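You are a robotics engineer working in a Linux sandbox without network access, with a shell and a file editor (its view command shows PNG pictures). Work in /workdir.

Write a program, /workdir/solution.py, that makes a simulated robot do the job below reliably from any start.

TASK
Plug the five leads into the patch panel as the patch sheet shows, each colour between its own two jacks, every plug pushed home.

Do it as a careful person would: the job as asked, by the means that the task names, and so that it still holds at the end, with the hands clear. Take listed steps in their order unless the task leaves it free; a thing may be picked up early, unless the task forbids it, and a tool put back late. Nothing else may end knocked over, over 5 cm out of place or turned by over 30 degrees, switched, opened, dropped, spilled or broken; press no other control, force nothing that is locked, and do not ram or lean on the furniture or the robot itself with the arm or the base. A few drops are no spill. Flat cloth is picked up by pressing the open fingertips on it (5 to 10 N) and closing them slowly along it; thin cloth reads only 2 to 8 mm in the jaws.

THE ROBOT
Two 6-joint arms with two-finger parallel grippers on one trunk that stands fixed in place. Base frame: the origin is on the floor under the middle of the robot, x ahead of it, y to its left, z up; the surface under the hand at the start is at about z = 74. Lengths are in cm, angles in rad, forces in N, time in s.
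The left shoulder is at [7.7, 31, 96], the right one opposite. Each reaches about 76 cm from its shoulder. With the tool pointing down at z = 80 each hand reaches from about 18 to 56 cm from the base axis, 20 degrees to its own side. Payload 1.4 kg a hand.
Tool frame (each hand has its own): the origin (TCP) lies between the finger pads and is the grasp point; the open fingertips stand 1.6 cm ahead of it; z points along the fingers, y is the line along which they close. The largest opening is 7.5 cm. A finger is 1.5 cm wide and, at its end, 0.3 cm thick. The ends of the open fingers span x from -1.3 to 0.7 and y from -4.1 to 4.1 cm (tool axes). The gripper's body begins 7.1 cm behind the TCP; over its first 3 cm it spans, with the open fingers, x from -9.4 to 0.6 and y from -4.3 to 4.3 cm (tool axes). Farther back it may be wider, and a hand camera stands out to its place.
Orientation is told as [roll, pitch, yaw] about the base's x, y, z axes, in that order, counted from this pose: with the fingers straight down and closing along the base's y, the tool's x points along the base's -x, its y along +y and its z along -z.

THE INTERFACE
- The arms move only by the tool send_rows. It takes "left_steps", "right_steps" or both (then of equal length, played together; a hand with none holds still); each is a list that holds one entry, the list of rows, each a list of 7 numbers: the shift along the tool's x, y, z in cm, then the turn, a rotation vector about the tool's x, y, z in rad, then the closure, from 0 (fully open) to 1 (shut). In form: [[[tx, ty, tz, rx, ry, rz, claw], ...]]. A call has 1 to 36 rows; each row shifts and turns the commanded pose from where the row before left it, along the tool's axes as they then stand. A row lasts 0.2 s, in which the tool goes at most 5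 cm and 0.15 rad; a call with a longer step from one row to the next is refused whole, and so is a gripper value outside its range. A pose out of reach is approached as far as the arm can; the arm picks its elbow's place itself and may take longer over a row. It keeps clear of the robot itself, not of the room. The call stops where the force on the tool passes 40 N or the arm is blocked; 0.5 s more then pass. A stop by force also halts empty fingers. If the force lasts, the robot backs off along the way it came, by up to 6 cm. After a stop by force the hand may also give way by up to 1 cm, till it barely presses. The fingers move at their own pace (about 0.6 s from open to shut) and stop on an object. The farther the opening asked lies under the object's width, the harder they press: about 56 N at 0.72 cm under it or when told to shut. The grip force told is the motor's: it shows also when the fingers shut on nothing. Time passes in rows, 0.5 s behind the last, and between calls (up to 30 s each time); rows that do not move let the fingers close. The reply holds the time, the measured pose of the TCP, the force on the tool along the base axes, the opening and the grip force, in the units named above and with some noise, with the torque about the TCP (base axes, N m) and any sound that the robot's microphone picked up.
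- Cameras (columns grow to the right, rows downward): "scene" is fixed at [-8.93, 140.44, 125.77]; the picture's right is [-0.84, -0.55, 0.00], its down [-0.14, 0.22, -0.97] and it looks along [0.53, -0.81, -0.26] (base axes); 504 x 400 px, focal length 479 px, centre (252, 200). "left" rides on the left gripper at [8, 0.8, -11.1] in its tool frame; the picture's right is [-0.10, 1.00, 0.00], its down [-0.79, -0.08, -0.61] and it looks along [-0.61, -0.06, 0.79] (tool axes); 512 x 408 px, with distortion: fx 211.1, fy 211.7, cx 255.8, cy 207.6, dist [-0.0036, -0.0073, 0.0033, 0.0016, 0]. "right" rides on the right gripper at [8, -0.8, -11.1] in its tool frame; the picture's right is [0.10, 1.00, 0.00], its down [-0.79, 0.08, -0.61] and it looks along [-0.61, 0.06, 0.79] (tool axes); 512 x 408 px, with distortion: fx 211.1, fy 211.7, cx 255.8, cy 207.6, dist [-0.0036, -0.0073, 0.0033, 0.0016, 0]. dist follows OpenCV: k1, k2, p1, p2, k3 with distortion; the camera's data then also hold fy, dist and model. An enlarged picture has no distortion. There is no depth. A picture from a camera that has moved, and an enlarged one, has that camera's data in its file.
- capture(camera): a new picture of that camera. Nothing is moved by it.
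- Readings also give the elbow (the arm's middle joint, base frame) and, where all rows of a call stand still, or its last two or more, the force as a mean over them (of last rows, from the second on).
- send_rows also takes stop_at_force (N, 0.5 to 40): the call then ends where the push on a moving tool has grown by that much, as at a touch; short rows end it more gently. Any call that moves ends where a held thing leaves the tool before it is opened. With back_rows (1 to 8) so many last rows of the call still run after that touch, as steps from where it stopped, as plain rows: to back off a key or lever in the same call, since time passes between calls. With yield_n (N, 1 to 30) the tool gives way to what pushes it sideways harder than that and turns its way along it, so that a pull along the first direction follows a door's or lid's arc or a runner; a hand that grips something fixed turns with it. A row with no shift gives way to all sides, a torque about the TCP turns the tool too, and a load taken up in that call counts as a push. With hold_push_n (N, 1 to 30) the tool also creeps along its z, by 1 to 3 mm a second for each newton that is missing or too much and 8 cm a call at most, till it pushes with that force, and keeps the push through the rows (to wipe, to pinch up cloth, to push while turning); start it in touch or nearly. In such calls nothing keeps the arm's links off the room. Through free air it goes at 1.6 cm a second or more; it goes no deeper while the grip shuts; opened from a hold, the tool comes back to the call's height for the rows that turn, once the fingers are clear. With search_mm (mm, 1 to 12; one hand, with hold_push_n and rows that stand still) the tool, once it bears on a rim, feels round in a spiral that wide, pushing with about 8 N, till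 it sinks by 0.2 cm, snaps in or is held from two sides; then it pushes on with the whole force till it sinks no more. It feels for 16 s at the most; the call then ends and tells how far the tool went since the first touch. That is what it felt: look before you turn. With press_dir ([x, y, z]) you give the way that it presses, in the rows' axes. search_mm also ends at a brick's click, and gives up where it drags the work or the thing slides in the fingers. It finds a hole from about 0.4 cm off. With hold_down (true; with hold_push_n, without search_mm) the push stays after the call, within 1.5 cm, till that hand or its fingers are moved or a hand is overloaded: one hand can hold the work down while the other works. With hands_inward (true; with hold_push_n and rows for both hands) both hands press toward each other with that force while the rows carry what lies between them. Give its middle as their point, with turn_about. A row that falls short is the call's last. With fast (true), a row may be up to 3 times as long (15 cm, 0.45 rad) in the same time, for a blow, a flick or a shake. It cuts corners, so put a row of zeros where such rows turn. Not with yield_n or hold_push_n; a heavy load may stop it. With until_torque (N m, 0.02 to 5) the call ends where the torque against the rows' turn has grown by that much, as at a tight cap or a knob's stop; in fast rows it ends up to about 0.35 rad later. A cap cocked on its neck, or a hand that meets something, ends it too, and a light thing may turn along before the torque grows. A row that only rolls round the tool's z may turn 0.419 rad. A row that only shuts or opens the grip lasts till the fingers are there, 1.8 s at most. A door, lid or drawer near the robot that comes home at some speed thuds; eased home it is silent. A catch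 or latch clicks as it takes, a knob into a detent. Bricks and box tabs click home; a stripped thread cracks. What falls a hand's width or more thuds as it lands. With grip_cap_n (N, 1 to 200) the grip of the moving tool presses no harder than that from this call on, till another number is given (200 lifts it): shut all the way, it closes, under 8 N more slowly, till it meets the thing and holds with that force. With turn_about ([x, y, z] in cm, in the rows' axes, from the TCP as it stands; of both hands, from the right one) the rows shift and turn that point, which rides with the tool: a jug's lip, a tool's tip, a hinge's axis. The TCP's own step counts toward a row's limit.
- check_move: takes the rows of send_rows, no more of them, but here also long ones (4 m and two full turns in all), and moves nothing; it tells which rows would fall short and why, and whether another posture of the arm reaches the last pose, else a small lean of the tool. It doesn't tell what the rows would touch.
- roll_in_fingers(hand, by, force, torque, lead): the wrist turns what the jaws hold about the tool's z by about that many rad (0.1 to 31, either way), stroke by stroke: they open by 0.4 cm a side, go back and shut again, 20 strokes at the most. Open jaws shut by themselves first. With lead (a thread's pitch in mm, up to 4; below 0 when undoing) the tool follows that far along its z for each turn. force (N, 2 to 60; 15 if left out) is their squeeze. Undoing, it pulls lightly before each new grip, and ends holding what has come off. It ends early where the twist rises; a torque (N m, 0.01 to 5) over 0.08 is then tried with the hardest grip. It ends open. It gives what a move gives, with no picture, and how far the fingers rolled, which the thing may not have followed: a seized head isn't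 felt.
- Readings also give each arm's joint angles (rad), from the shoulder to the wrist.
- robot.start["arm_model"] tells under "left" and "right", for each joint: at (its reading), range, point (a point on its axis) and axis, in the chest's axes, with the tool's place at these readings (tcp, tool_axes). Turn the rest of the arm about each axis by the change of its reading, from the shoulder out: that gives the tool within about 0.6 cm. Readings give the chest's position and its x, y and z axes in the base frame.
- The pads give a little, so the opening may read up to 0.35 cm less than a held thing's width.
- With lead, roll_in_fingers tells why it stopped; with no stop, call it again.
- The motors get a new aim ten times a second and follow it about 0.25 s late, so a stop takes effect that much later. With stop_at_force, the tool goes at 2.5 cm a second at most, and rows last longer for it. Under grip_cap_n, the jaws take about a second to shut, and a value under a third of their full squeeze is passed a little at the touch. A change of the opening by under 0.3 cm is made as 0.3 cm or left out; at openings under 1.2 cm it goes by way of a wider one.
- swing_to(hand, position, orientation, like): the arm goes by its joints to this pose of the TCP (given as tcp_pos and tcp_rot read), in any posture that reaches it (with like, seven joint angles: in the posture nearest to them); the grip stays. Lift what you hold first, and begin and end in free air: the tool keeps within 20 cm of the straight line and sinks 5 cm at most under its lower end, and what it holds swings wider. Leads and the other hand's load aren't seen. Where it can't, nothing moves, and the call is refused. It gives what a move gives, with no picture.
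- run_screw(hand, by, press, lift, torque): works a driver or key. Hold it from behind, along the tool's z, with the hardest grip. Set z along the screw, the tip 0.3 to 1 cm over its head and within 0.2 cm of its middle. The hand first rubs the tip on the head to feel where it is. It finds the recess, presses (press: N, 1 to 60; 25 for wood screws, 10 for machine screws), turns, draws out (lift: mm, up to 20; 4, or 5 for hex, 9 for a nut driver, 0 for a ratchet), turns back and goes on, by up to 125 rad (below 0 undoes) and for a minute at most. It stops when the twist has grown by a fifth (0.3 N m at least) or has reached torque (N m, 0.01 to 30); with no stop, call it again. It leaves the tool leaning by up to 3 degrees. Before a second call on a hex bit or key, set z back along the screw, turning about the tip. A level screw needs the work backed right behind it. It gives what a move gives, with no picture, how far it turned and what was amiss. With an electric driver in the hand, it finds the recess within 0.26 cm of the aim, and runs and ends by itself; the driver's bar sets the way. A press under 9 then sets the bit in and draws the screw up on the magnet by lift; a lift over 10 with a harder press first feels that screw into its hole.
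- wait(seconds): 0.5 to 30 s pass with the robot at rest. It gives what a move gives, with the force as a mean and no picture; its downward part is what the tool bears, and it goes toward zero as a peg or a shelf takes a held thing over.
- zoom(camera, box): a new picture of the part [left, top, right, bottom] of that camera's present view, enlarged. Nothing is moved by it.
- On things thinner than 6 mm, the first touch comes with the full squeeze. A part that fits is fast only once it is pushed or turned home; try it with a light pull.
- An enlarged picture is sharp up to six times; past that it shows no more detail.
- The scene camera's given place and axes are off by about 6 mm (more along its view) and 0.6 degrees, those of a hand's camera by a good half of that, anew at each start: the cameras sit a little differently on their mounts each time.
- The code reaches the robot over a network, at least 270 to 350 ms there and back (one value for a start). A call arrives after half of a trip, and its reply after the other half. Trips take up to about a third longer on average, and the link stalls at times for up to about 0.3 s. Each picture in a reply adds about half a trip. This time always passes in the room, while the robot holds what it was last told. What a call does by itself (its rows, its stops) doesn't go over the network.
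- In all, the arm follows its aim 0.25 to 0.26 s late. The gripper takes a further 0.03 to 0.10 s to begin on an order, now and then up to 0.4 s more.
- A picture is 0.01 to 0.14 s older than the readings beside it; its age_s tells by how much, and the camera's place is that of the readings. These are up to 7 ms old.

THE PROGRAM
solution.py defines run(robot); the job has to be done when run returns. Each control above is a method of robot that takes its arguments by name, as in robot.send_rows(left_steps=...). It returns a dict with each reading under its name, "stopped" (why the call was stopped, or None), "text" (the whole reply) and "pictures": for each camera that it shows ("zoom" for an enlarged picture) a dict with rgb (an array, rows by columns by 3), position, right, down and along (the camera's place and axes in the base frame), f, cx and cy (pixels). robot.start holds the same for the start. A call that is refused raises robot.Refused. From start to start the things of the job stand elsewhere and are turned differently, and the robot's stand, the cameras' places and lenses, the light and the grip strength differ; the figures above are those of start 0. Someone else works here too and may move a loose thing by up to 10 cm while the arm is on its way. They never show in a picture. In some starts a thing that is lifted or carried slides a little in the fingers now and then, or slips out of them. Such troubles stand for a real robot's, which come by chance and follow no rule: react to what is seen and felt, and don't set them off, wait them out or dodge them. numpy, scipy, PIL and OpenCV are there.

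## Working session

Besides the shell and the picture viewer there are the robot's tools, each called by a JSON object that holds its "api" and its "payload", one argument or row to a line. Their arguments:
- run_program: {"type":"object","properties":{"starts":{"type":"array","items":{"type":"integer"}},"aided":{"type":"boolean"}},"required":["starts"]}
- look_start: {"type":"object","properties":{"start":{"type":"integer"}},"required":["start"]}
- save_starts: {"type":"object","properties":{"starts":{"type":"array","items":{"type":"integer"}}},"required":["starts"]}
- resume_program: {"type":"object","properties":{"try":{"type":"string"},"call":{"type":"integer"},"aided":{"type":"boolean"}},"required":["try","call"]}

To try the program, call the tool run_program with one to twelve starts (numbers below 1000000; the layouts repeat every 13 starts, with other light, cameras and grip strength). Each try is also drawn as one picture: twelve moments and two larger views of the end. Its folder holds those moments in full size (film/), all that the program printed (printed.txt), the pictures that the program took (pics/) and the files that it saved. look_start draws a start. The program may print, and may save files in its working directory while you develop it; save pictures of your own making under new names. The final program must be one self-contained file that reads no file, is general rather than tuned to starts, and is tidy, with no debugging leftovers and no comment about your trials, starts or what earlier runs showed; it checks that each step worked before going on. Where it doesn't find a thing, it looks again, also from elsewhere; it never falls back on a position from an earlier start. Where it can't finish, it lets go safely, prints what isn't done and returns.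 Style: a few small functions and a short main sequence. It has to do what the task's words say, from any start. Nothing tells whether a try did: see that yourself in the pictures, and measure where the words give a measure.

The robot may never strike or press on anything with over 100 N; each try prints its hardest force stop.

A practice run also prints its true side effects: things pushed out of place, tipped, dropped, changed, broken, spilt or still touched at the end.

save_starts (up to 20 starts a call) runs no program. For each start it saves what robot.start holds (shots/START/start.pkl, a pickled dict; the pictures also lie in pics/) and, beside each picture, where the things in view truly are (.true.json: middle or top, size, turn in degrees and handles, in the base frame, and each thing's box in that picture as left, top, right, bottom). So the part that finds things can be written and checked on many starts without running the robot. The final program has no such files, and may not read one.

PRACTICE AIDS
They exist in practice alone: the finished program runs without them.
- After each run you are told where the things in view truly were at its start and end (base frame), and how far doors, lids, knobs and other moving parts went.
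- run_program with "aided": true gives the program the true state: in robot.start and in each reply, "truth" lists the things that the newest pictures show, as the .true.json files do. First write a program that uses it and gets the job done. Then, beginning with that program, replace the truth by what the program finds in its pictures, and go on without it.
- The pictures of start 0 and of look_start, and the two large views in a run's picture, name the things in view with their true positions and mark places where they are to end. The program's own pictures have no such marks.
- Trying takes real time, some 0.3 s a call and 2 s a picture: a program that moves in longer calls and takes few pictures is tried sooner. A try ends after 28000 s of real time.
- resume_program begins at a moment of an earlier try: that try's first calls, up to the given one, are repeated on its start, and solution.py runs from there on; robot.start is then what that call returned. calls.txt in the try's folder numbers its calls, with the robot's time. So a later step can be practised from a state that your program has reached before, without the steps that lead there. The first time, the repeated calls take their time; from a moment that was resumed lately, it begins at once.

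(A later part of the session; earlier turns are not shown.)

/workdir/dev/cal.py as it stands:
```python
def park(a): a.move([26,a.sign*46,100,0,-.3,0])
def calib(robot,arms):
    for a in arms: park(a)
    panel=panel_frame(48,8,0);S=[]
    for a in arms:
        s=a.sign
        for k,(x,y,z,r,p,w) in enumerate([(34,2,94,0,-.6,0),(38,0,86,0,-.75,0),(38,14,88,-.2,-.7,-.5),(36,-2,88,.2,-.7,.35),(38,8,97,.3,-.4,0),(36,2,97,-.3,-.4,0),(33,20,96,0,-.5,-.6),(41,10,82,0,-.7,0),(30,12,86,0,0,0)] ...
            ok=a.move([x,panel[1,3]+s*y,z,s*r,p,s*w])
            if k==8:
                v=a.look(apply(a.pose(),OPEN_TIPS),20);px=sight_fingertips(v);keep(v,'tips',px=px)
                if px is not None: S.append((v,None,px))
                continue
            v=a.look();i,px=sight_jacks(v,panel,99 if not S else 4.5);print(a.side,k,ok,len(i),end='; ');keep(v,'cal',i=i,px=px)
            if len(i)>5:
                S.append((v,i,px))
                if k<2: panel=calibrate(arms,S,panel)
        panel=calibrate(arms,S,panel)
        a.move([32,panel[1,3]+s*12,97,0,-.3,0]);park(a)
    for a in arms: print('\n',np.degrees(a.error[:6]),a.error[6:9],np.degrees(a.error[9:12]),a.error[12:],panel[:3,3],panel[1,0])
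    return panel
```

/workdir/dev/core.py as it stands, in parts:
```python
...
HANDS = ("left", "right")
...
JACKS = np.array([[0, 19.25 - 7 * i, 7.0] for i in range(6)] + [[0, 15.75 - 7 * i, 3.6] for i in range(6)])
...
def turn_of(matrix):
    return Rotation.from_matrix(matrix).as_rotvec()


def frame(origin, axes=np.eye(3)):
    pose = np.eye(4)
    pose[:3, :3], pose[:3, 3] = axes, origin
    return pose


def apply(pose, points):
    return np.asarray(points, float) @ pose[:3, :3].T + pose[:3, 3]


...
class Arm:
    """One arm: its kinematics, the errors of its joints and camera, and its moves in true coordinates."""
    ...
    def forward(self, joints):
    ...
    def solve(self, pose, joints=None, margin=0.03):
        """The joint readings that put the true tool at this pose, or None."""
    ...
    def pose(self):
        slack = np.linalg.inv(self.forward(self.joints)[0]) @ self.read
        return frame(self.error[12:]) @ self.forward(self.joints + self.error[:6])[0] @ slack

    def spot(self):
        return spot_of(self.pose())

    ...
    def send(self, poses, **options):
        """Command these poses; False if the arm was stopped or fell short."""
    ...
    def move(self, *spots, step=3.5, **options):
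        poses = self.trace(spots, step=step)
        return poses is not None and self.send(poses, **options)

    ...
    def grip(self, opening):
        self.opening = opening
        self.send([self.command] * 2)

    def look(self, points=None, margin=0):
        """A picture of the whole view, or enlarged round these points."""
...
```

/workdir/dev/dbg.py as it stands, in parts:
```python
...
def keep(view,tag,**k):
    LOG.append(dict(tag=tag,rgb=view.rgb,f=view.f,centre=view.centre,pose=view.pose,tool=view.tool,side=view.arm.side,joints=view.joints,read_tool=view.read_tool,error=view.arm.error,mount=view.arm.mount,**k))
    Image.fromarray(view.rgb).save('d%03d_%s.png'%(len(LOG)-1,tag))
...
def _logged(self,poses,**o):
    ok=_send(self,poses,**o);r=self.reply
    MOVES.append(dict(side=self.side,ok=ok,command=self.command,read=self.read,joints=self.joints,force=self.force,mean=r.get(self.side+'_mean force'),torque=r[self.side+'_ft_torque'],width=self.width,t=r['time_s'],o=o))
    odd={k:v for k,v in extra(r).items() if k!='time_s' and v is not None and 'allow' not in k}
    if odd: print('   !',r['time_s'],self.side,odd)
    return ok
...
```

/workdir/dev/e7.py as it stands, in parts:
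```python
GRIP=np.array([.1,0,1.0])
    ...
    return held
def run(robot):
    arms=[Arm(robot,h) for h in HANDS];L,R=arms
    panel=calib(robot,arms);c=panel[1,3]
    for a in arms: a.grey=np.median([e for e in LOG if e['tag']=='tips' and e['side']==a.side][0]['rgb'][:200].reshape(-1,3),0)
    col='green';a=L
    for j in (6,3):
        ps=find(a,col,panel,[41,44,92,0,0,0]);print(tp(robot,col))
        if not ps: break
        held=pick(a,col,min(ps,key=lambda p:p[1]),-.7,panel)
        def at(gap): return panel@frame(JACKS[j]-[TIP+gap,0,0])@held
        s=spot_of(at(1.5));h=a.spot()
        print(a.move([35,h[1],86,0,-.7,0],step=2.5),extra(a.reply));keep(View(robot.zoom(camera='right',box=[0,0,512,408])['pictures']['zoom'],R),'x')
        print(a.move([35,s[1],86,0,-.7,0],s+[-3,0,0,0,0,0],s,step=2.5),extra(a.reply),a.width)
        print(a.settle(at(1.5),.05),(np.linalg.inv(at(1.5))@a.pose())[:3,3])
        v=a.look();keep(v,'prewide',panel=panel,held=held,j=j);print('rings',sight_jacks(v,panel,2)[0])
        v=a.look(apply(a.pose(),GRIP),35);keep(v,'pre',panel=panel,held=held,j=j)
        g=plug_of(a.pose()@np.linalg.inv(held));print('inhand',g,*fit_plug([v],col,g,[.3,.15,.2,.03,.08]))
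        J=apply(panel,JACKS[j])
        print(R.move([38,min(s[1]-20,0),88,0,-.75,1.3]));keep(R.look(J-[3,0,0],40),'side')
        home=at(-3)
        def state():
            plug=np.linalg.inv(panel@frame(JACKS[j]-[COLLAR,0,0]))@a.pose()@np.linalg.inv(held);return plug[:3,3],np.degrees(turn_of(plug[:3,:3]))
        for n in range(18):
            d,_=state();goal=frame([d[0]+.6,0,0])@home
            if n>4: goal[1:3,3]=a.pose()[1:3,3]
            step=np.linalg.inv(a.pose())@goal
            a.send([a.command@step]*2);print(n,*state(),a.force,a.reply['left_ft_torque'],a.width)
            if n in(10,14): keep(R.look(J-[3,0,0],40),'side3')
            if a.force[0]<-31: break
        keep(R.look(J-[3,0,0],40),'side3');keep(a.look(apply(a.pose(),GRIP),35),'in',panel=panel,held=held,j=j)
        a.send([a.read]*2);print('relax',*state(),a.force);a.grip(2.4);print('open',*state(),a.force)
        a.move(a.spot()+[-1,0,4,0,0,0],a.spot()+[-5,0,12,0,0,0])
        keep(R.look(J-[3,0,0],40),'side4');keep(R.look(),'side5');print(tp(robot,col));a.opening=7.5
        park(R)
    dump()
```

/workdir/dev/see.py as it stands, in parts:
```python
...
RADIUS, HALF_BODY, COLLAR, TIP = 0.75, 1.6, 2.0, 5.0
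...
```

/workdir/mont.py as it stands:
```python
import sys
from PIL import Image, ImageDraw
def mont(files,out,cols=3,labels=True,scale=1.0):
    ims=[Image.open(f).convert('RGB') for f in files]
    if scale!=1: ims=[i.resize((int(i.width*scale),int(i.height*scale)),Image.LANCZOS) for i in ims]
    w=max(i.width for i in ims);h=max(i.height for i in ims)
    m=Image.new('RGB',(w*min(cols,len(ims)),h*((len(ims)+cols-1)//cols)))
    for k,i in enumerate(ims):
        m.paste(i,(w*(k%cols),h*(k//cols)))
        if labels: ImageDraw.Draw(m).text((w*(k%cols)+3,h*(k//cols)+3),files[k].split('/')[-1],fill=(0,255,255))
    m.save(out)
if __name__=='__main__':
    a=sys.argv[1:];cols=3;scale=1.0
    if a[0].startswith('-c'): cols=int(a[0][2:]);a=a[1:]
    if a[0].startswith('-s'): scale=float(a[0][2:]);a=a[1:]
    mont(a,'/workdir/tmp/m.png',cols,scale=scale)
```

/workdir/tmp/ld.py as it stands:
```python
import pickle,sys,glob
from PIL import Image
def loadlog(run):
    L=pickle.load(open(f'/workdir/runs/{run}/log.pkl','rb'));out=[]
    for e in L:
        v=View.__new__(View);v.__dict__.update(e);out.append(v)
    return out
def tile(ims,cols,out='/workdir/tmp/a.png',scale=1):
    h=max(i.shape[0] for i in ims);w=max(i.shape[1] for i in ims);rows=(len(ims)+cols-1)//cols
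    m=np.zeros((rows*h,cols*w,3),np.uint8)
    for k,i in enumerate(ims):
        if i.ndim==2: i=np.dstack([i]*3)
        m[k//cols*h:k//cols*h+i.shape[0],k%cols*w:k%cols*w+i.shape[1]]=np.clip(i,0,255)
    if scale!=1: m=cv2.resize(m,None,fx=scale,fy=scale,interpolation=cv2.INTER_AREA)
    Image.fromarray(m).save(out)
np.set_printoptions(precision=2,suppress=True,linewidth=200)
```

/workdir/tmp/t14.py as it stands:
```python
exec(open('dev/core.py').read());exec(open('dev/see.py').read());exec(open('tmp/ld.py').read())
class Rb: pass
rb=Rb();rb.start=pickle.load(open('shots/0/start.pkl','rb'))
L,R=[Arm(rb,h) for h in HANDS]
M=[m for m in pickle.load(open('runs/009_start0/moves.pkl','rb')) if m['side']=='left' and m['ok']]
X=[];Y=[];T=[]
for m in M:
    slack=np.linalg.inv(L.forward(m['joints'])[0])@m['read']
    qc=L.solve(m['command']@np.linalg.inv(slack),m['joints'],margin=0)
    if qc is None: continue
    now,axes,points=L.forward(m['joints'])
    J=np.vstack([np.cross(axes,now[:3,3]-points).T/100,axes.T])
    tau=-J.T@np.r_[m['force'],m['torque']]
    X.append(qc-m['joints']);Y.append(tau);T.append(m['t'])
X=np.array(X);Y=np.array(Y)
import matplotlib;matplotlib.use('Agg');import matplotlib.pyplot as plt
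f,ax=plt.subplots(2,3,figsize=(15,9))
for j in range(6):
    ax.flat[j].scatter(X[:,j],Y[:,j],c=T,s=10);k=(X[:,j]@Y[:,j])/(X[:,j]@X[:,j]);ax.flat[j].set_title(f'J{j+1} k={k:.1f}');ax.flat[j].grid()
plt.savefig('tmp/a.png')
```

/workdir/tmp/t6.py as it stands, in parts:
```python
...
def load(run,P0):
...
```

View /workdir/tmp/a.png

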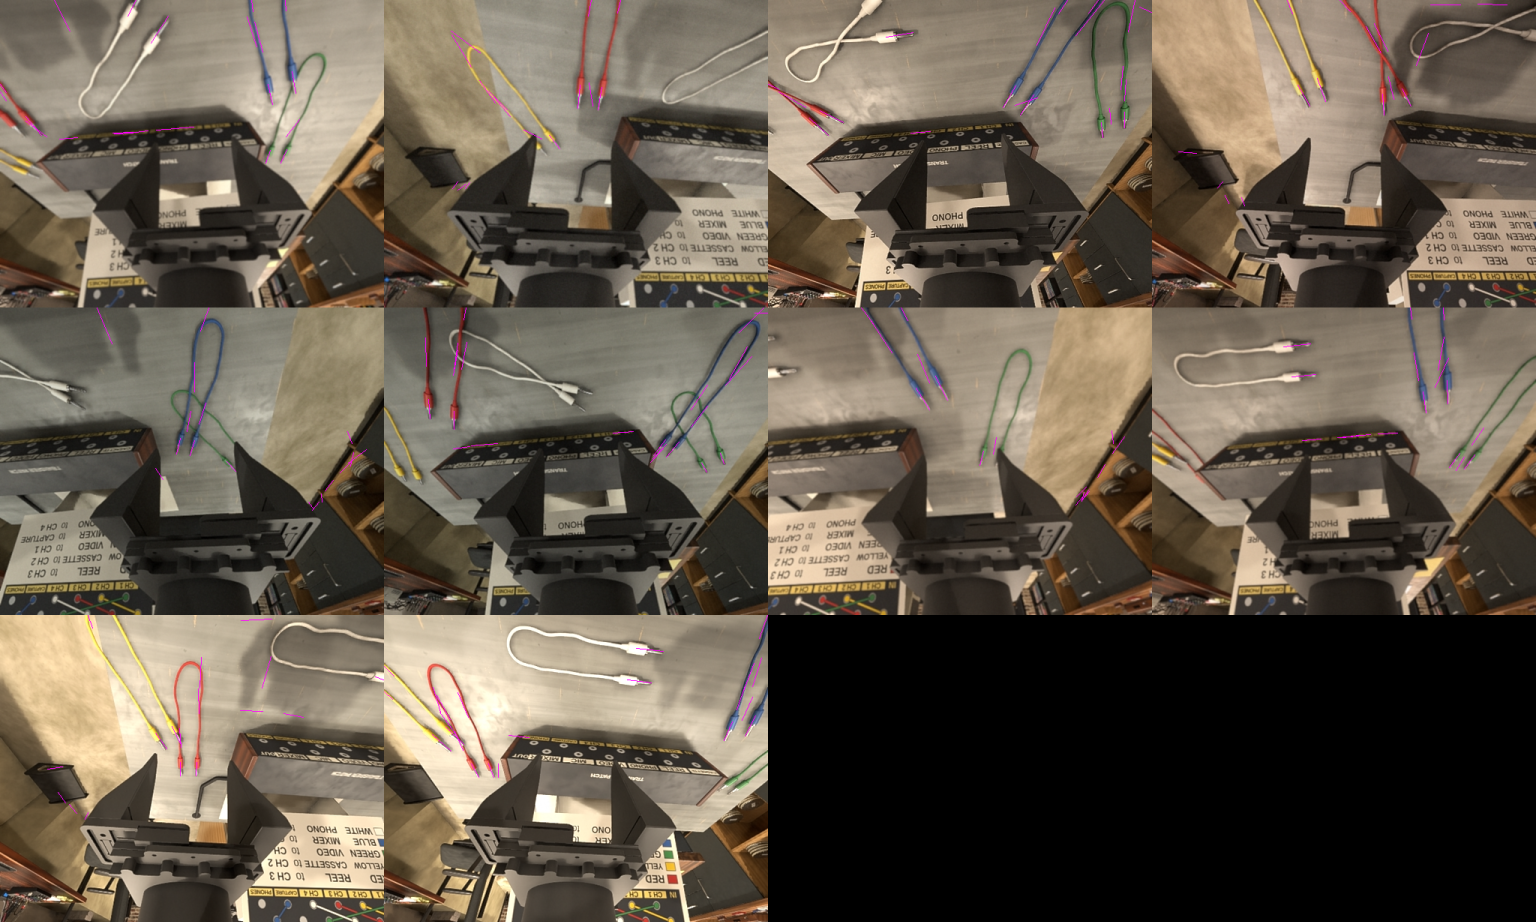

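```bash
cd /workdir; python3 - <<'E'
s=open('tmp/t14.py').read()
s=s[:s.index('import matplotlib')]+'''
np.set_printoptions(precision=3)
for x,y,t in zip(X,Y,T):
    if 108<t<142 or 196<t<226: print(t,x,y)
for j in range(6):
    k=np.polyfit(X[:,j],Y[:,j],1);print(j,k,np.std(Y[:,j]-np.polyval(k,X[:,j])))
'''
open('tmp/t14.py','w').write(s)
E
python3 tmp/t14.py
```

```text
114.8 [-0.005  0.005 -0.009  0.003 -0.008 -0.007] [ 0.21   0.124 -0.114 -0.043 -0.125  0.035]
116.1 [-0.003  0.005 -0.01   0.009 -0.005 -0.004] [-0.122 -0.264 -0.636 -0.3    0.033 -0.013]
117.4 [-0.003  0.003 -0.012  0.017 -0.003 -0.003] [-0.42   0.029 -0.318 -0.137  0.17  -0.023]
118.6 [-0.005  0.008 -0.018  0.006 -0.007 -0.004] [-0.178  0.337 -0.72  -0.335 -0.001 -0.026]
119.9 [-0.01   0.016 -0.02  -0.025 -0.013 -0.005] [-0.82   0.53  -1.539 -0.734  0.109  0.012]
121.2 [-0.016  0.025 -0.018 -0.06  -0.015 -0.007] [-0.938  1.899 -0.802 -0.372 -0.005 -0.004]
122.5 [-0.021  0.034 -0.019 -0.092 -0.014 -0.006] [-1.713  2.331 -1.52  -0.749  0.236 -0.024]
123.7 [-0.023  0.032 -0.022 -0.111 -0.007 -0.001] [-1.224  2.147 -1.455 -0.688  0.058 -0.002]
125.0 [-0.024  0.027 -0.023 -0.129  0.003  0.003] [-1.334  1.409 -2.052 -0.963  0.139  0.014]
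126.2 [-0.025  0.021 -0.03  -0.133  0.011  0.007] [-1.689  1.248 -2.279 -1.019  0.267 -0.001]
127.5 [-0.027  0.02  -0.038 -0.138  0.02   0.004] [-1.741  1.006 -2.574 -1.132  0.35   0.041]
129.5 [-0.028  0.017 -0.045 -0.143  0.03  -0.002] [-2.256  1.076 -3.274 -1.418  0.511 -0.017]
130.8 [-0.03   0.023 -0.055 -0.152  0.037 -0.006] [-1.977  1.808 -3.897 -1.843  0.409  0.016]
132.1 [-0.032  0.031 -0.058 -0.18   0.042 -0.011] [-2.382  2.385 -4.701 -2.257  0.46  -0.021]
133.3 [-0.036  0.043 -0.063 -0.21   0.048 -0.014] [-2.729  3.055 -4.622 -2.254  0.547 -0.009]
135.3 [-0.038  0.053 -0.07  -0.232  0.052 -0.014] [-2.916  4.068 -4.471 -2.149  0.579 -0.118]
137.9 [-0.002  0.001  0.003 -0.018  0.002  0.001] [-0.666  1.115 -0.536 -0.233  0.111 -0.019]
140.5 [-0.    -0.001 -0.     0.001 -0.    -0.   ] [-0.133  1.058 -0.239 -0.112 -0.073  0.003]
141.9 [-0.    -0.003 -0.     0.02   0.     0.001] [-0.237  0.292 -0.216 -0.136  0.109 -0.032]
196.9 [-0.     0.001 -0.016  0.024 -0.02   0.006] [ 0.057 -0.074 -0.615 -0.396 -0.096  0.057]
198.2 [ 0.    -0.    -0.014  0.02  -0.018  0.002] [ 0.056 -0.029 -0.443 -0.303 -0.073  0.052]
199.4 [ 0.003 -0.002 -0.008  0.018 -0.014  0.008] [-0.071  0.232  0.19   0.063  0.     0.002]
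200.7 [ 0.002  0.003 -0.019  0.023 -0.011  0.008] [ 0.019  0.158 -0.132 -0.134 -0.022  0.043]
201.9 [-0.005  0.006 -0.019  0.001 -0.013  0.001] [-0.43  -0.173 -1.037 -0.654 -0.005  0.067]
203.2 [-0.012  0.01  -0.016 -0.029 -0.014  0.002] [-0.934  1.052 -0.347 -0.47   0.033 -0.032]
204.4 [-0.02   0.012 -0.009 -0.059 -0.016  0.009] [-1.955  1.268 -1.256 -1.176  0.206  0.038]
205.7 [-0.028  0.016 -0.01  -0.081 -0.019  0.012] [-2.594  2.053 -0.883 -1.066  0.249 -0.034]
206.9 [-0.037  0.02  -0.011 -0.101 -0.022  0.01 ] [-2.504  2.143 -1.008 -1.163  0.12   0.029]
208.2 [-0.041  0.025 -0.013 -0.122 -0.018  0.01 ] [-3.008  2.929 -0.964 -1.334  0.12   0.049]
209.5 [-0.045  0.032 -0.016 -0.142 -0.011  0.008] [-3.586  3.329 -0.756 -1.284  0.307 -0.031]
211.4 [-0.037  0.033 -0.02  -0.132  0.006  0.006] [-2.804  3.296 -1.164 -1.644  0.207  0.037]
212.7 [-0.04   0.042 -0.036 -0.133  0.015  0.004] [-3.646  2.943 -1.954 -2.066  0.371 -0.004]
214.0 [-0.045  0.048 -0.038 -0.153  0.023  0.004] [-3.673  3.216 -2.092 -2.322  0.423 -0.003]
215.4 [-0.051  0.053 -0.038 -0.179  0.028  0.002] [-3.901  3.941 -2.126 -2.553  0.427 -0.011]
217.4 [-0.056  0.057 -0.036 -0.206  0.033  0.001] [-5.095  4.854 -1.665 -2.5    0.672 -0.13 ]
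218.6 [-0.062  0.062 -0.034 -0.234  0.036 -0.001] [-4.951  4.892 -1.871 -2.678  0.579 -0.111]
219.9 [-0.068  0.066 -0.034 -0.26   0.038 -0.003] [-5.641  5.091 -2.558 -3.216  0.678 -0.087]
222.7 [-0.008  0.006  0.001 -0.013  0.006 -0.002] [-1.221  2.196  1.146  0.167  0.191 -0.252]
224.2 [ 0.001  0.004  0.003  0.009  0.001 -0.004] [-0.395  0.969  0.778  0.301  0.072 -0.057]
0 [76.38  -0.045] 0.3175417640047502
1 [56.505  0.352] 0.717093097555944
2 [66.974  0.214] 0.4895928066554083
3 [ 9.821 -0.202] 0.36595178964258224
4 [8.528 0.081] 0.14452320662321533
5 [ 3.49  -0.004] 0.05724780569672619
```

```bash
cd /workdir
python3 - <<'E'
s=open('/workdir/dev/dbg.py').read()
s=s.replace("and 'allow' not in k}","and 'allow' not in k and 'so far' not in k and 'stopped in' not in k}")
open('/workdir/dev/dbg.py','w').write(s)
s=open('/workdir/dev/e7.py').read()
i=s.index("        print(R.move([38,min");j=s.index("        a.move(a.spot()+[-1,0,4")
s=s[:i]+'''        print(R.move([36,-36,92,0,-.6,1.1]))
        def side(tag):
            keep(R.look(J-[3,0,0],32),tag,panel=panel,held=held,j=j,hand=a.pose(),col=col)
        side('side')
        def state():
            plug=np.linalg.inv(panel@frame(JACKS[j]-[COLLAR,0,0]))@a.pose()@np.linalg.inv(held);return plug[:3,3],np.degrees(turn_of(plug[:3,:3]))
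        def show(n): print(n,*state(),a.force,a.reply['left_ft_torque'],a.width)
        for gap in (1,.5,0,-.5):
            a.send([a.command@np.linalg.inv(a.pose())@at(gap)]*2);show(gap)
        side('side')
        def nominal(pose): return a.forward(a.solve(pose))[0]
        line=at(-.5);bias=np.linalg.inv(nominal(line))@a.command
        for F in (0,2,4,6,9,12,15,18,21,24,27,30,33):
            d=state()[0][0];P=a.pose();line=frame(panel[:3,0]*.4)@P
            a.send([loaded(a,line,panel[:3,0]*F)@bias]*2);show(F)
            if F in(12,24,33): side('side')
        keep(a.look(apply(a.pose(),GRIP),35),'in',panel=panel,held=held,j=j)
        a.send([nominal(a.pose())@bias]*2);show('relax');side('side');a.grip(2.4);show('open')
'''+s[j:]
s=s.replace("def run(robot):","""STIFF=np.array([80,80,80,10,10,10.])
def loaded(a,pose,force):
    joints=a.solve(pose);now,axes,points=a.forward(joints)
    return a.forward(joints+np.cross(axes,apply(now,GRIP)-points)@force/100/STIFF)[0]
def run(robot):""").replace("keep(R.look(J-[3,0,0],40),'side4');keep(R.look(),'side5')","side('side4');keep(R.look(),'side5');keep(a.look(J-[2,0,0],35),'after',panel=panel,j=j,col=col)").replace("if not ps: break","ps=[p for p in ps if p[1]>25]\n        if not ps: break").replace("back=.7","back=.55")
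open('/workdir/dev/e8.py','w').write(s)
E
cat dev/core.py dev/see.py dev/dbg.py dev/cal.py dev/e8.py > solution.py
```

```text
(no output)
```

{"api": "run_program", "payload": {
  "starts": [0],
  "aided": true
}}

```text
start 0: the program ran to its end; ended at 238 s after 180 calls; force stops 1, the hardest at 40 N; side effects: none; picture: runs/010_start0/film.png
truly, at the start (base frame, cm): red patch lead middle [27.8, -30.3, 74.3]; red jack plug middle [42.0, -28.0, 74.7], turned -90.0 degrees; red jack plug middle [42.0, -32.8, 74.7], turned -90.0 degrees; yellow patch lead middle [42.5, -43.4, 74.3]; yellow jack plug middle [56.8, -44.6, 74.7], turned -104.0 degrees; yellow jack plug middle [55.7, -49.2, 74.7], turned -104.0 degrees; green patch lead middle [35.9, 40.5, 74.3]; green jack plug middle [49.7, 44.6, 74.7], turned -83.0 degrees; green jack plug middle [50.3, 39.9, 74.7], turned -83.0 degrees; blue patch lead middle [41.4, 30.6, 74.3]; blue jack plug middle [55.6, 32.9, 74.7], turned -90.0 degrees; blue jack plug middle [55.6, 28.1, 74.7], turned -90.0 degrees; white patch lead middle [30.4, -13.6, 74.3]; white jack plug middle [24.4, -0.5, 74.7], turned 15.0 degrees; white jack plug middle [29.0, 0.7, 74.7], turned 15.0 degrees
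truly, at the end (base frame, cm): red patch lead middle [27.8, -30.3, 74.3]; red jack plug middle [42.0, -28.0, 74.7], turned -90.0 degrees; red jack plug middle [42.0, -32.8, 74.7], turned -90.0 degrees; yellow patch lead middle [42.5, -43.4, 74.3]; yellow jack plug middle [56.8, -44.6, 74.7], turned -104.0 degrees; yellow jack plug middle [55.7, -49.2, 74.7], turned -104.0 degrees; green patch lead middle [35.2, 5.7, 77.0]; green jack plug middle [47.1, -2.8, 81.2], turned -91.0 degrees; green jack plug middle [47.1, 14.7, 77.8], turned -90.0 degrees; blue patch lead middle [41.4, 30.6, 74.3]; blue jack plug middle [55.6, 32.9, 74.7], turned -90.0 degrees; blue jack plug middle [55.6, 28.1, 74.7], turned -90.0 degrees; white patch lead middle [30.4, -13.6, 74.3]; white jack plug middle [24.4, -0.5, 74.7], turned 15.0 degrees; white jack plug middle [29.0, 0.7, 74.7], turned 15.0 degrees; patch sheet middle [75.4, -2.8, 92.3], turned -91.0 degrees
0.  ] 0.23
[([41.2, 41.8, 74.7], 46.0), ([47.1, 14.7, 77.8], 0.0)]
hover True False
[39.66 41.07 74.72  0.82 -0.03] 0.96825314
hover True False
[39.64 41.08 74.74  0.82 -0.02] 0.9406393
down [-0.56  0.04  0.17  1.  ] [-1.9 -1.6  4.4]
shut 1.37 55.8 [-0.8 -0.7  2.3] [-0.48  0.28  0.15  1.  ]
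shutfit [39.98 41.79 74.56  0.84  0.03] 0.64961416
lift 1.37
True {'stopped': None, 'time_s': 184.6, 'stops so far': '3, the hardest at 40 N'}
True {'stopped': None, 'time_s': 190.5, 'stops so far': '3, the hardest at 40 N'} 1.37
False [0.16 0.13 0.15]
rings [ 0  1  2  3  4  5  7  8  9 10 11]
inhand [41.   -2.77 80.78  0.   -0.  ] [41.37 -2.82 80.66  0.01  0.04] 0.68259573
True
1 [-4.34  0.05 -0.03] [ 0.14  0.13 -0.07] [-1.3  0.8 -1.4] [-0.04, -0.05, -0.01] 1.37
0.5 [-3.4  -0.13  0.58] [-0.73 -0.29  0.13] [-0.6  1.4 -0.4] [0.01, -0.01, 0.0] 1.37
0 [-3.06 -0.15  0.19] [-0.19 -0.1   0.17] [-1.6  0.6  0.3] [-0.03, 0.01, -0.01] 1.37
-0.5 [-2.6   0.24 -0.14] [0.26 0.11 0.3 ] [-1.2  1.6  0.8] [0.05, -0.02, 0.01] 1.37
0 [-2.46  0.28 -0.2 ] [ 0.1   0.39 -0.01] [-2.5  1.3  0.4] [-0.01, -0.05, 0.05] 1.37
2 [-1.79  0.2  -0.11] [-0.48  0.02  0.26] [-1.   1.5 -0.7] [0.07, 0.12, -0.02] 1.37
4 [-1.45  0.27 -0.09] [-0.26 -0.02  0.05] [-6.7  1.3  0.3] [-0.01, -0.03, 0.0] 1.37
6 [-1.26  0.38 -0.06] [-0.02  0.05 -0.23] [-9.3  2.   0.4] [-0.03, 0.07, 0.05] 1.37
9 [-0.83  0.43  0.  ] [-0.26 -0.21 -0.33] [-9.9  2.8 -1.3] [-0.02, 0.12, 0.07] 1.37
12 [-0.63  0.54  0.01] [-0.26 -0.18 -0.21] [-14.4   4.5   0.9] [-0.04, 0.16, 0.12] 1.37
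15 [-0.47  0.61  0.1 ] [-0.39 -0.2  -0.04] [-16.5   1.1  -0.6] [-0.02, 0.19, 0.1] 1.37
18 [-0.26  0.66  0.18] [-0.58 -0.08  0.05] [-19.4   2.3  -0.7] [-0.04, 0.29, 0.15] 1.37
21 [-0.1   0.73  0.22] [-0.7  -0.2   0.22] [-21.4   0.8  -0.2] [0.05, 0.41, 0.2] 1.37
24 [0.24 0.77 0.29] [-1.19 -0.45  0.28] [-21.6  -1.1  -2.1] [0.08, 0.51, 0.19] 1.37
   ! 222.9 left {'heard': 'snap'}
27 [1.19 0.79 0.36] [-2.52 -1.39  0.75] [-22.6  -0.6  -2.6] [0.06, 0.46, 0.1] 1.37
30 [1.38 0.88 0.37] [-2.44 -1.66  0.88] [-28.9  -0.5   2.3] [0.06, 0.53, 0.18] 1.37
   ! 225.6 left {'stopped': 'stopped in row 2 (left hand): the arm was blocked; the commanded pose is now the measured one'}
33 [0.41 0.28 0.04] [-4.03  1.69 -0.4 ] [-1.  -0.3 -3.9] [0.0, 0.1, 0.07] 1.37
relax [0.36 0.21 0.03] [-4.08  1.44 -0.38] [-1.  -1.1  0.3] [-0.01, -0.01, -0.01] 1.37
open [0.36 0.26 0.01] [-4.09  1.54 -0.24] [ 0.6 -1.4  0.9] [-0.02, 0.02, -0.02] 2.36
[([47.1, -2.8, 81.2], -1.0), ([47.1, 14.7, 77.8], 0.0)]
```

```bash
cd /workdir; tail -n +4 runs/010_start0/printed.txt | cut -c1-300
```

```text
 [ 1.21  0.69 -0.11 -0.7   2.34  3.72] [ 0.07  0.2  -0.34] [0.28 0.67 0.01] [-0.42 -0.49  0.24] [47.51 -1.13 74.  ] 0.003487378383184523
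survey True
[48.14 39.57 74.75  0.13 -0.  ] 0.9 [48.12 39.57 74.69  0.12 -0.07] 0.96
[47.54 44.32 74.75  0.14 -0.  ] 0.91 [47.52 44.3  74.7   0.13 -0.07] 0.97
[28.8  36.73 74.75 -3.04  0.  ] 0.47 [29.85 36.58 74.76  0.02  0.  ] 0.28
[29.25 41.88 74.75 -3.04  0.  ] 0.5 [30.49 41.76 74.75 -0.04  0.  ] 0.31
[36.79 42.88 74.75  0.03  0.  ] 0.42 [36.03 42.69 74.75  3.32 -0.  ] 0.33
[31.29 42.73 74.75 -3.12 -0.  ] 0.42 [30.64 42.8  74.75 -3.2   0.02] 0.43
[([49.7, 44.6, 74.7], 7.0), ([50.3, 39.9, 74.7], 7.0)]
hover True False
[48.39 39.61 74.66  0.12 -0.04] 0.9637433
hover True True
[48.69 39.63 74.41  0.13 -0.01] 0.93305916
down [-0.33  0.01  0.3   1.  ] [-1.5  0.8  2.2]
shut 1.37 56.1 [-1.1 -1.1  1. ] [-0.33  0.07  0.29  1.  ]
shutfit [48.84 39.69 74.45  0.13  0.  ] 0.68991774
lift 1.37
True {'stopped': None, 'time_s': 99.1}
True {'stopped': None, 'time_s': 103.8} 1.37
True [ 0.01 -0.01  0.04]
rings [ 2  3  4  7  8  9 10]
inhand [40.98 14.58 77.56  0.   -0.  ] [40.37 14.55 77.54 -0.03 -0.24] 0.86136943
True
1 [-4.03 -0.05  0.04] [-0.13  0.17  0.03] [-1.5  0.   0.8] [-0.01, -0.04, 0.0] 1.37
0.5 [-3.49 -0.1   0.02] [-0.2  -0.09  0.06] [-1.4  1.1  0.3] [0.03, -0.04, 0.01] 1.37
0 [-3.08 -0.07 -0.06] [0.07 0.07 0.11] [-1.4  0.3  0. ] [-0.03, -0.02, 0.03] 1.37
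-0.5 [-2.47  0.16  0.01] [0.26 0.07 0.34] [-1.8  0.3  1.1] [-0.04, -0.03, 0.03] 1.37
0 [-2.29  0.24 -0.03] [ 0.15  0.52 -0.01] [-0.7  0.2  0.2] [-0.01, 0.0, -0.03] 1.37
2 [-1.78  0.26 -0.  ] [-0.06  0.6  -0.03] [-1.2  0.9 -1.6] [-0.04, 0.07, -0.02] 1.37
4 [-1.42  0.3   0.03] [-0.1   0.82 -0.25] [-6.5  1.4  0.5] [0.0, -0.04, 0.02] 1.37
6 [-1.25  0.35  0.07] [-0.02  1.19 -0.42] [-8.6  0.4  2.3] [-0.01, -0.07, 0.03] 1.37
9 [-0.8   0.35  0.16] [-0.43  1.24 -0.34] [-10.   -0.2  -2.8] [0.04, 0.07, 0.03] 1.37
12 [-0.55  0.38  0.2 ] [-0.35  1.35 -0.03] [-14.    0.4   0.7] [-0.03, 0.08, 0.06] 1.37
15 [-0.45  0.4   0.29] [-0.51  1.62  0.16] [-18.5  -0.5  -0.5] [0.02, -0.07, 0.11] 1.37
18 [-0.33  0.42  0.34] [-0.59  1.62  0.19] [-21.4   0.7   0.2] [0.01, -0.12, 0.09] 1.37
21 [-0.24  0.43  0.39] [-0.83  1.71  0.31] [-23.7   0.1   0.9] [0.02, -0.11, 0.1] 1.37
24 [-0.1   0.45  0.45] [-0.89  1.47  0.45] [-27.2   0.2  -1.1] [0.04, -0.07, 0.1] 1.37
   ! 132.8 left {'stopped': 'stopped in row 2 (left hand): the arm was blocked; the commanded pose is now the measured one'}
27 [-0.75  0.26  0.09] [-1.19  3.69 -0.04] [ 1.1  0.  -4. ] [0.01, 0.02, 0.03] 1.37
   ! 135.4 left {'stopped': 'stopped in row 7 (left hand): the arm was blocked; the commanded pose is now the measured one', 'heard': 'snap'}
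30 [0.35 0.17 0.01] [-3.27  2.22 -0.08] [ 0.2  0.3 -4.1] [0.02, 0.01, -0.02] 1.37
   ! 137.9 left {'stopped': 'stopped in row 8 (left hand): the force on the tool passed its limit at 40 N (the readings are from after the stop); the commanded pose is now the measured one'}
33 [0.39 0.24 0.05] [-4.53  1.36  0.06] [-2.2  0.1 -3.4] [-0.14, -0.53, 0.11] 1.37
relax [ 0.38  0.24 -0.06] [-4.41  1.38  0.06] [-1.6  0.1 -1. ] [-0.03, 0.04, 0.03] 1.37
open [0.91 0.32 0.28] [-3.93  0.14  0.06] [-1.   0.4  0.8] [-0.02, 0.03, 0.0] 2.38
[([41.2, 41.8, 74.7], 46.0), ([47.1, 14.7, 77.8], 0.0)]
survey True
[39.48 40.93 74.75  0.82 -0.  ] 0.93 [39.46 40.93 74.75  0.82 -0.03] 0.97
[46.97 10.98 74.77  0.06 -0.  ] 0.94 [47.12 11.1  74.81  0.08 -0.01] 0.67
[27.78 18.79 74.75  2.66  0.01] 0.47 [27.9  18.56 74.75  2.6   0.04] 0.35
[35.66 14.67 74.73  2.45 -0.  ] 0.43 [35.85 14.74 74.73  2.5   0.01] 0.27
[28.65 29.75 74.75 -2.34  0.  ] 0.52 [28.98 30.24 74.74  0.92  0.01] 0.33
[33.38 16.34 74.75  5.76 -0.  ] 0.41 [33.01 16.82 74.74  8.77  0.  ] 0.23
[([41.2, 41.8, 74.7], 46.0), ([47.1, 14.7, 77.8], 0.0)]
hover True False
[39.66 41.07 74.72  0.82 -0.03] 0.96825314
hover True False
[39.64 41.08 74.74  0.82 -0.02] 0.9406393
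down [-0.56  0.04  0.17  1.  ] [-1.9 -1.6  4.4]
shut 1.37 55.8 [-0.8 -0.7  2.3] [-0.48  0.28  0.15  1.  ]
shutfit [39.98 41.79 74.56  0.84  0.03] 0.64961416
lift 1.37
True {'stopped': None, 'time_s': 184.6, 'stops so far': '3, the hardest at 40 N'}
True {'stopped': None, 'time_s': 190.5, 'stops so far': '3, the hardest at 40 N'} 1.37
False [0.16 0.13 0.15]
rings [ 0  1  2  3  4  5  7  8  9 10 11]
inhand [41.   -2.77 80.78  0.   -0.  ] [41.37 -2.82 80.66  0.01  0.04] 0.68259573
True
1 [-4.34  0.05 -0.03] [ 0.14  0.13 -0.07] [-1.3  0.8 -1.4] [-0.04, -0.05, -0.01] 1.37
0.5 [-3.4  -0.13  0.58] [-0.73 -0.29  0.13] [-0.6  1.4 -0.4] [0.01, -0.01, 0.0] 1.37
0 [-3.06 -0.15  0.19] [-0.19 -0.1   0.17] [-1.6  0.6  0.3] [-0.03, 0.01, -0.01] 1.37
-0.5 [-2.6   0.24 -0.14] [0.26 0.11 0.3 ] [-1.2  1.6  0.8] [0.05, -0.02, 0.01] 1.37
0 [-2.46  0.28 -0.2 ] [ 0.1   0.39 -0.01] [-2.5  1.3  0.4] [-0.01, -0.05, 0.05] 1.37
2 [-1.79  0.2  -0.11] [-0.48  0.02  0.26] [-1.   1.5 -0.7] [0.07, 0.12, -0.02] 1.37
4 [-1.45  0.27 -0.09] [-0.26 -0.02  0.05] [-6.7  1.3  0.3] [-0.01, -0.03, 0.0] 1.37
6 [-1.26  0.38 -0.06] [-0.02  0.05 -0.23] [-9.3  2.   0.4] [-0.03, 0.07, 0.05] 1.37
9 [-0.83  0.43  0.  ] [-0.26 -0.21 -0.33] [-9.9  2.8 -1.3] [-0.02, 0.12, 0.07] 1.37
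12 [-0.63  0.54  0.01] [-0.26 -0.18 -0.21] [-14.4   4.5   0.9] [-0.04, 0.16, 0.12] 1.37
15 [-0.47  0.61  0.1 ] [-0.39 -0.2  -0.04] [-16.5   1.1  -0.6] [-0.02, 0.19, 0.1] 1.37
18 [-0.26  0.66  0.18] [-0.58 -0.08  0.05] [-19.4   2.3  -0.7] [-0.04, 0.29, 0.15] 1.37
21 [-0.1   0.73  0.22] [-0.7  -0.2   0.22] [-21.4   0.8  -0.2] [0.05, 0.41, 0.2] 1.37
24 [0.24 0.77 0.29] [-1.19 -0.45  0.28] [-21.6  -1.1  -2.1] [0.08, 0.51, 0.19] 1.37
   ! 222.9 left {'heard': 'snap'}
27 [1.19 0.79 0.36] [-2.52 -1.39  0.75] [-22.6  -0.6  -2.6] [0.06, 0.46, 0.1] 1.37
30 [1.38 0.88 0.37] [-2.44 -1.66  0.88] [-28.9  -0.5   2.3] [0.06, 0.53, 0.18] 1.37
   ! 225.6 left {'stopped': 'stopped in row 2 (left hand): the arm was blocked; the commanded pose is now the measured one'}
33 [0.41 0.28 0.04] [-4.03  1.69 -0.4 ] [-1.  -0.3 -3.9] [0.0, 0.1, 0.07] 1.37
relax [0.36 0.21 0.03] [-4.08  1.44 -0.38] [-1.  -1.1  0.3] [-0.01, -0.01, -0.01] 1.37
open [0.36 0.26 0.01] [-4.09  1.54 -0.24] [ 0.6 -1.4  0.9] [-0.02, 0.02, -0.02] 2.36
[([47.1, -2.8, 81.2], -1.0), ([47.1, 14.7, 77.8], 0.0)]
```

```bash
cd /workdir; cat > tmp/t15.py <<'E'
exec(open('dev/core.py').read());exec(open('dev/see.py').read());exec(open('tmp/ld.py').read())
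class Rb: pass
rb=Rb();rb.start=pickle.load(open('shots/0/start.pkl','rb'))
L,R=[Arm(rb,h) for h in HANDS]
np.set_printoptions(precision=3)
for run in ('009','010'):
  M=[m for m in pickle.load(open(f'runs/{run}_start0/moves.pkl','rb')) if m['side']=='left']
  for m in M:
    if np.linalg.norm(m['force'])>19 or not m['ok']:
        qc=L.solve(m['command'],m['joints'],margin=0)
        print(run,m['t'],m['ok'],m['command'][:3,3]-m['read'][:3,3],round(np.linalg.norm(m['command'][:3,3]-m['read'][:3,3]),2),round(np.linalg.norm(turn_of(m['command'][:3,:3]@m['read'][:3,:3].T)),3),qc-m['joints'],m['force'])
E
python3 tmp/t15.py; python3 mont.py -c5 -s0.7 runs/010_start0/d0*pre.png runs/010_start0/d0*side.png runs/010_start0/d0*side[45].png runs/010_start0/d0*after.png
```

```text
009 130.8 True [ 5.015 -0.351  2.882] 5.79 0.193 [-0.031  0.022 -0.054 -0.156  0.037 -0.008] [-18.4   2.3  13.3]
009 132.1 True [ 5.535 -0.337  3.037] 6.32 0.215 [-0.032  0.032 -0.059 -0.181  0.043 -0.011] [-22.7   2.8  16.8]
009 133.3 True [ 6.077 -0.31   3.163] 6.86 0.238 [-0.038  0.044 -0.063 -0.208  0.045 -0.016] [-24.2   2.6  19.3]
009 135.3 True [ 6.564 -0.31   3.311] 7.36 0.258 [-0.04   0.054 -0.068 -0.234  0.049 -0.015] [-26.2   2.7  22.8]
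009 136.6 False [0. 0. 0.] 0.0 0.0 [-0.001  0.     0.    -0.001 -0.    -0.001] [-1.2  0.2  1.9]
009 212.7 True [ 3.877 -0.68   0.747] 4.01 0.139 [-0.04   0.042 -0.035 -0.134  0.017  0.005] [-17.4   4.9  10.3]
009 214.0 True [ 4.401 -0.664  0.798] 4.52 0.158 [-0.045  0.048 -0.038 -0.153  0.023  0.003] [-18.3   5.6  11.4]
009 215.4 True [ 4.949 -0.642  0.878] 5.07 0.18 [-0.051  0.053 -0.037 -0.178  0.029  0.002] [-20.2   6.6  13.5]
009 217.4 True [ 5.453 -0.615  0.987] 5.58 0.202 [-0.057  0.057 -0.035 -0.206  0.034 -0.001] [-22.5   5.1  15.7]
009 218.6 True [ 5.996 -0.592  1.086] 6.12 0.224 [-0.063  0.062 -0.035 -0.234  0.036 -0.001] [-23.    5.8  16.1]
009 219.9 True [ 6.508 -0.564  1.215] 6.64 0.245 [-0.069  0.066 -0.032 -0.262  0.038 -0.003] [-26.5   6.9  17.4]
010 127.9 True [10.16  -0.38  10.588] 14.68 0.488 [-0.045 -0.026 -0.105 -0.34   0.099 -0.003] [-21.4   0.7   0.2]
010 129.2 True [11.359 -0.181 12.723] 17.06 0.571 [-0.05  -0.032 -0.12  -0.397  0.119 -0.005] [-23.7   0.1   0.9]
010 130.4 True [12.391  0.088 14.914] 19.39 0.65 [-0.057 -0.04  -0.134 -0.453  0.132 -0.003] [-27.2   0.2  -1.1]
010 132.8 False [0. 0. 0.] 0.0 0.0 [-0.002 -0.001  0.     0.003 -0.002 -0.001] [ 1.1  0.  -4. ]
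010 135.4 False [0. 0. 0.] 0.0 0.0 [-0.001  0.     0.001 -0.    -0.002 -0.001] [ 0.2  0.3 -4.1]
010 137.9 False [0. 0. 0.] 0.0 0.0 [-0.001 -0.001 -0.001  0.001  0.001  0.   ] [-2.2  0.1 -3.4]
010 218.2 True [8.428 0.548 7.111] 11.04 0.387 [-0.078 -0.02  -0.062 -0.24   0.138  0.017] [-19.4   2.3  -0.7]
010 219.5 True [9.781 0.976 8.646] 13.09 0.457 [-0.092 -0.023 -0.075 -0.28   0.163  0.018] [-21.4   0.8  -0.2]
010 220.8 True [10.806  1.505 10.11 ] 14.87 0.525 [-0.101 -0.029 -0.084 -0.32   0.197  0.022] [-21.6  -1.1  -2.1]
010 222.9 True [11.29   2.178 11.719] 16.42 0.578 [-0.105 -0.038 -0.091 -0.34   0.227  0.024] [-22.6  -0.6  -2.6]
010 224.1 True [12.927  3.091 13.636] 19.04 0.671 [-0.129 -0.038 -0.101 -0.417  0.239  0.025] [-28.9  -0.5   2.3]
010 225.6 False [0. 0. 0.] 0.0 0.0 [-0.001 -0.001  0.001 -0.001 -0.001 -0.   ] [-1.  -0.3 -3.9]
```

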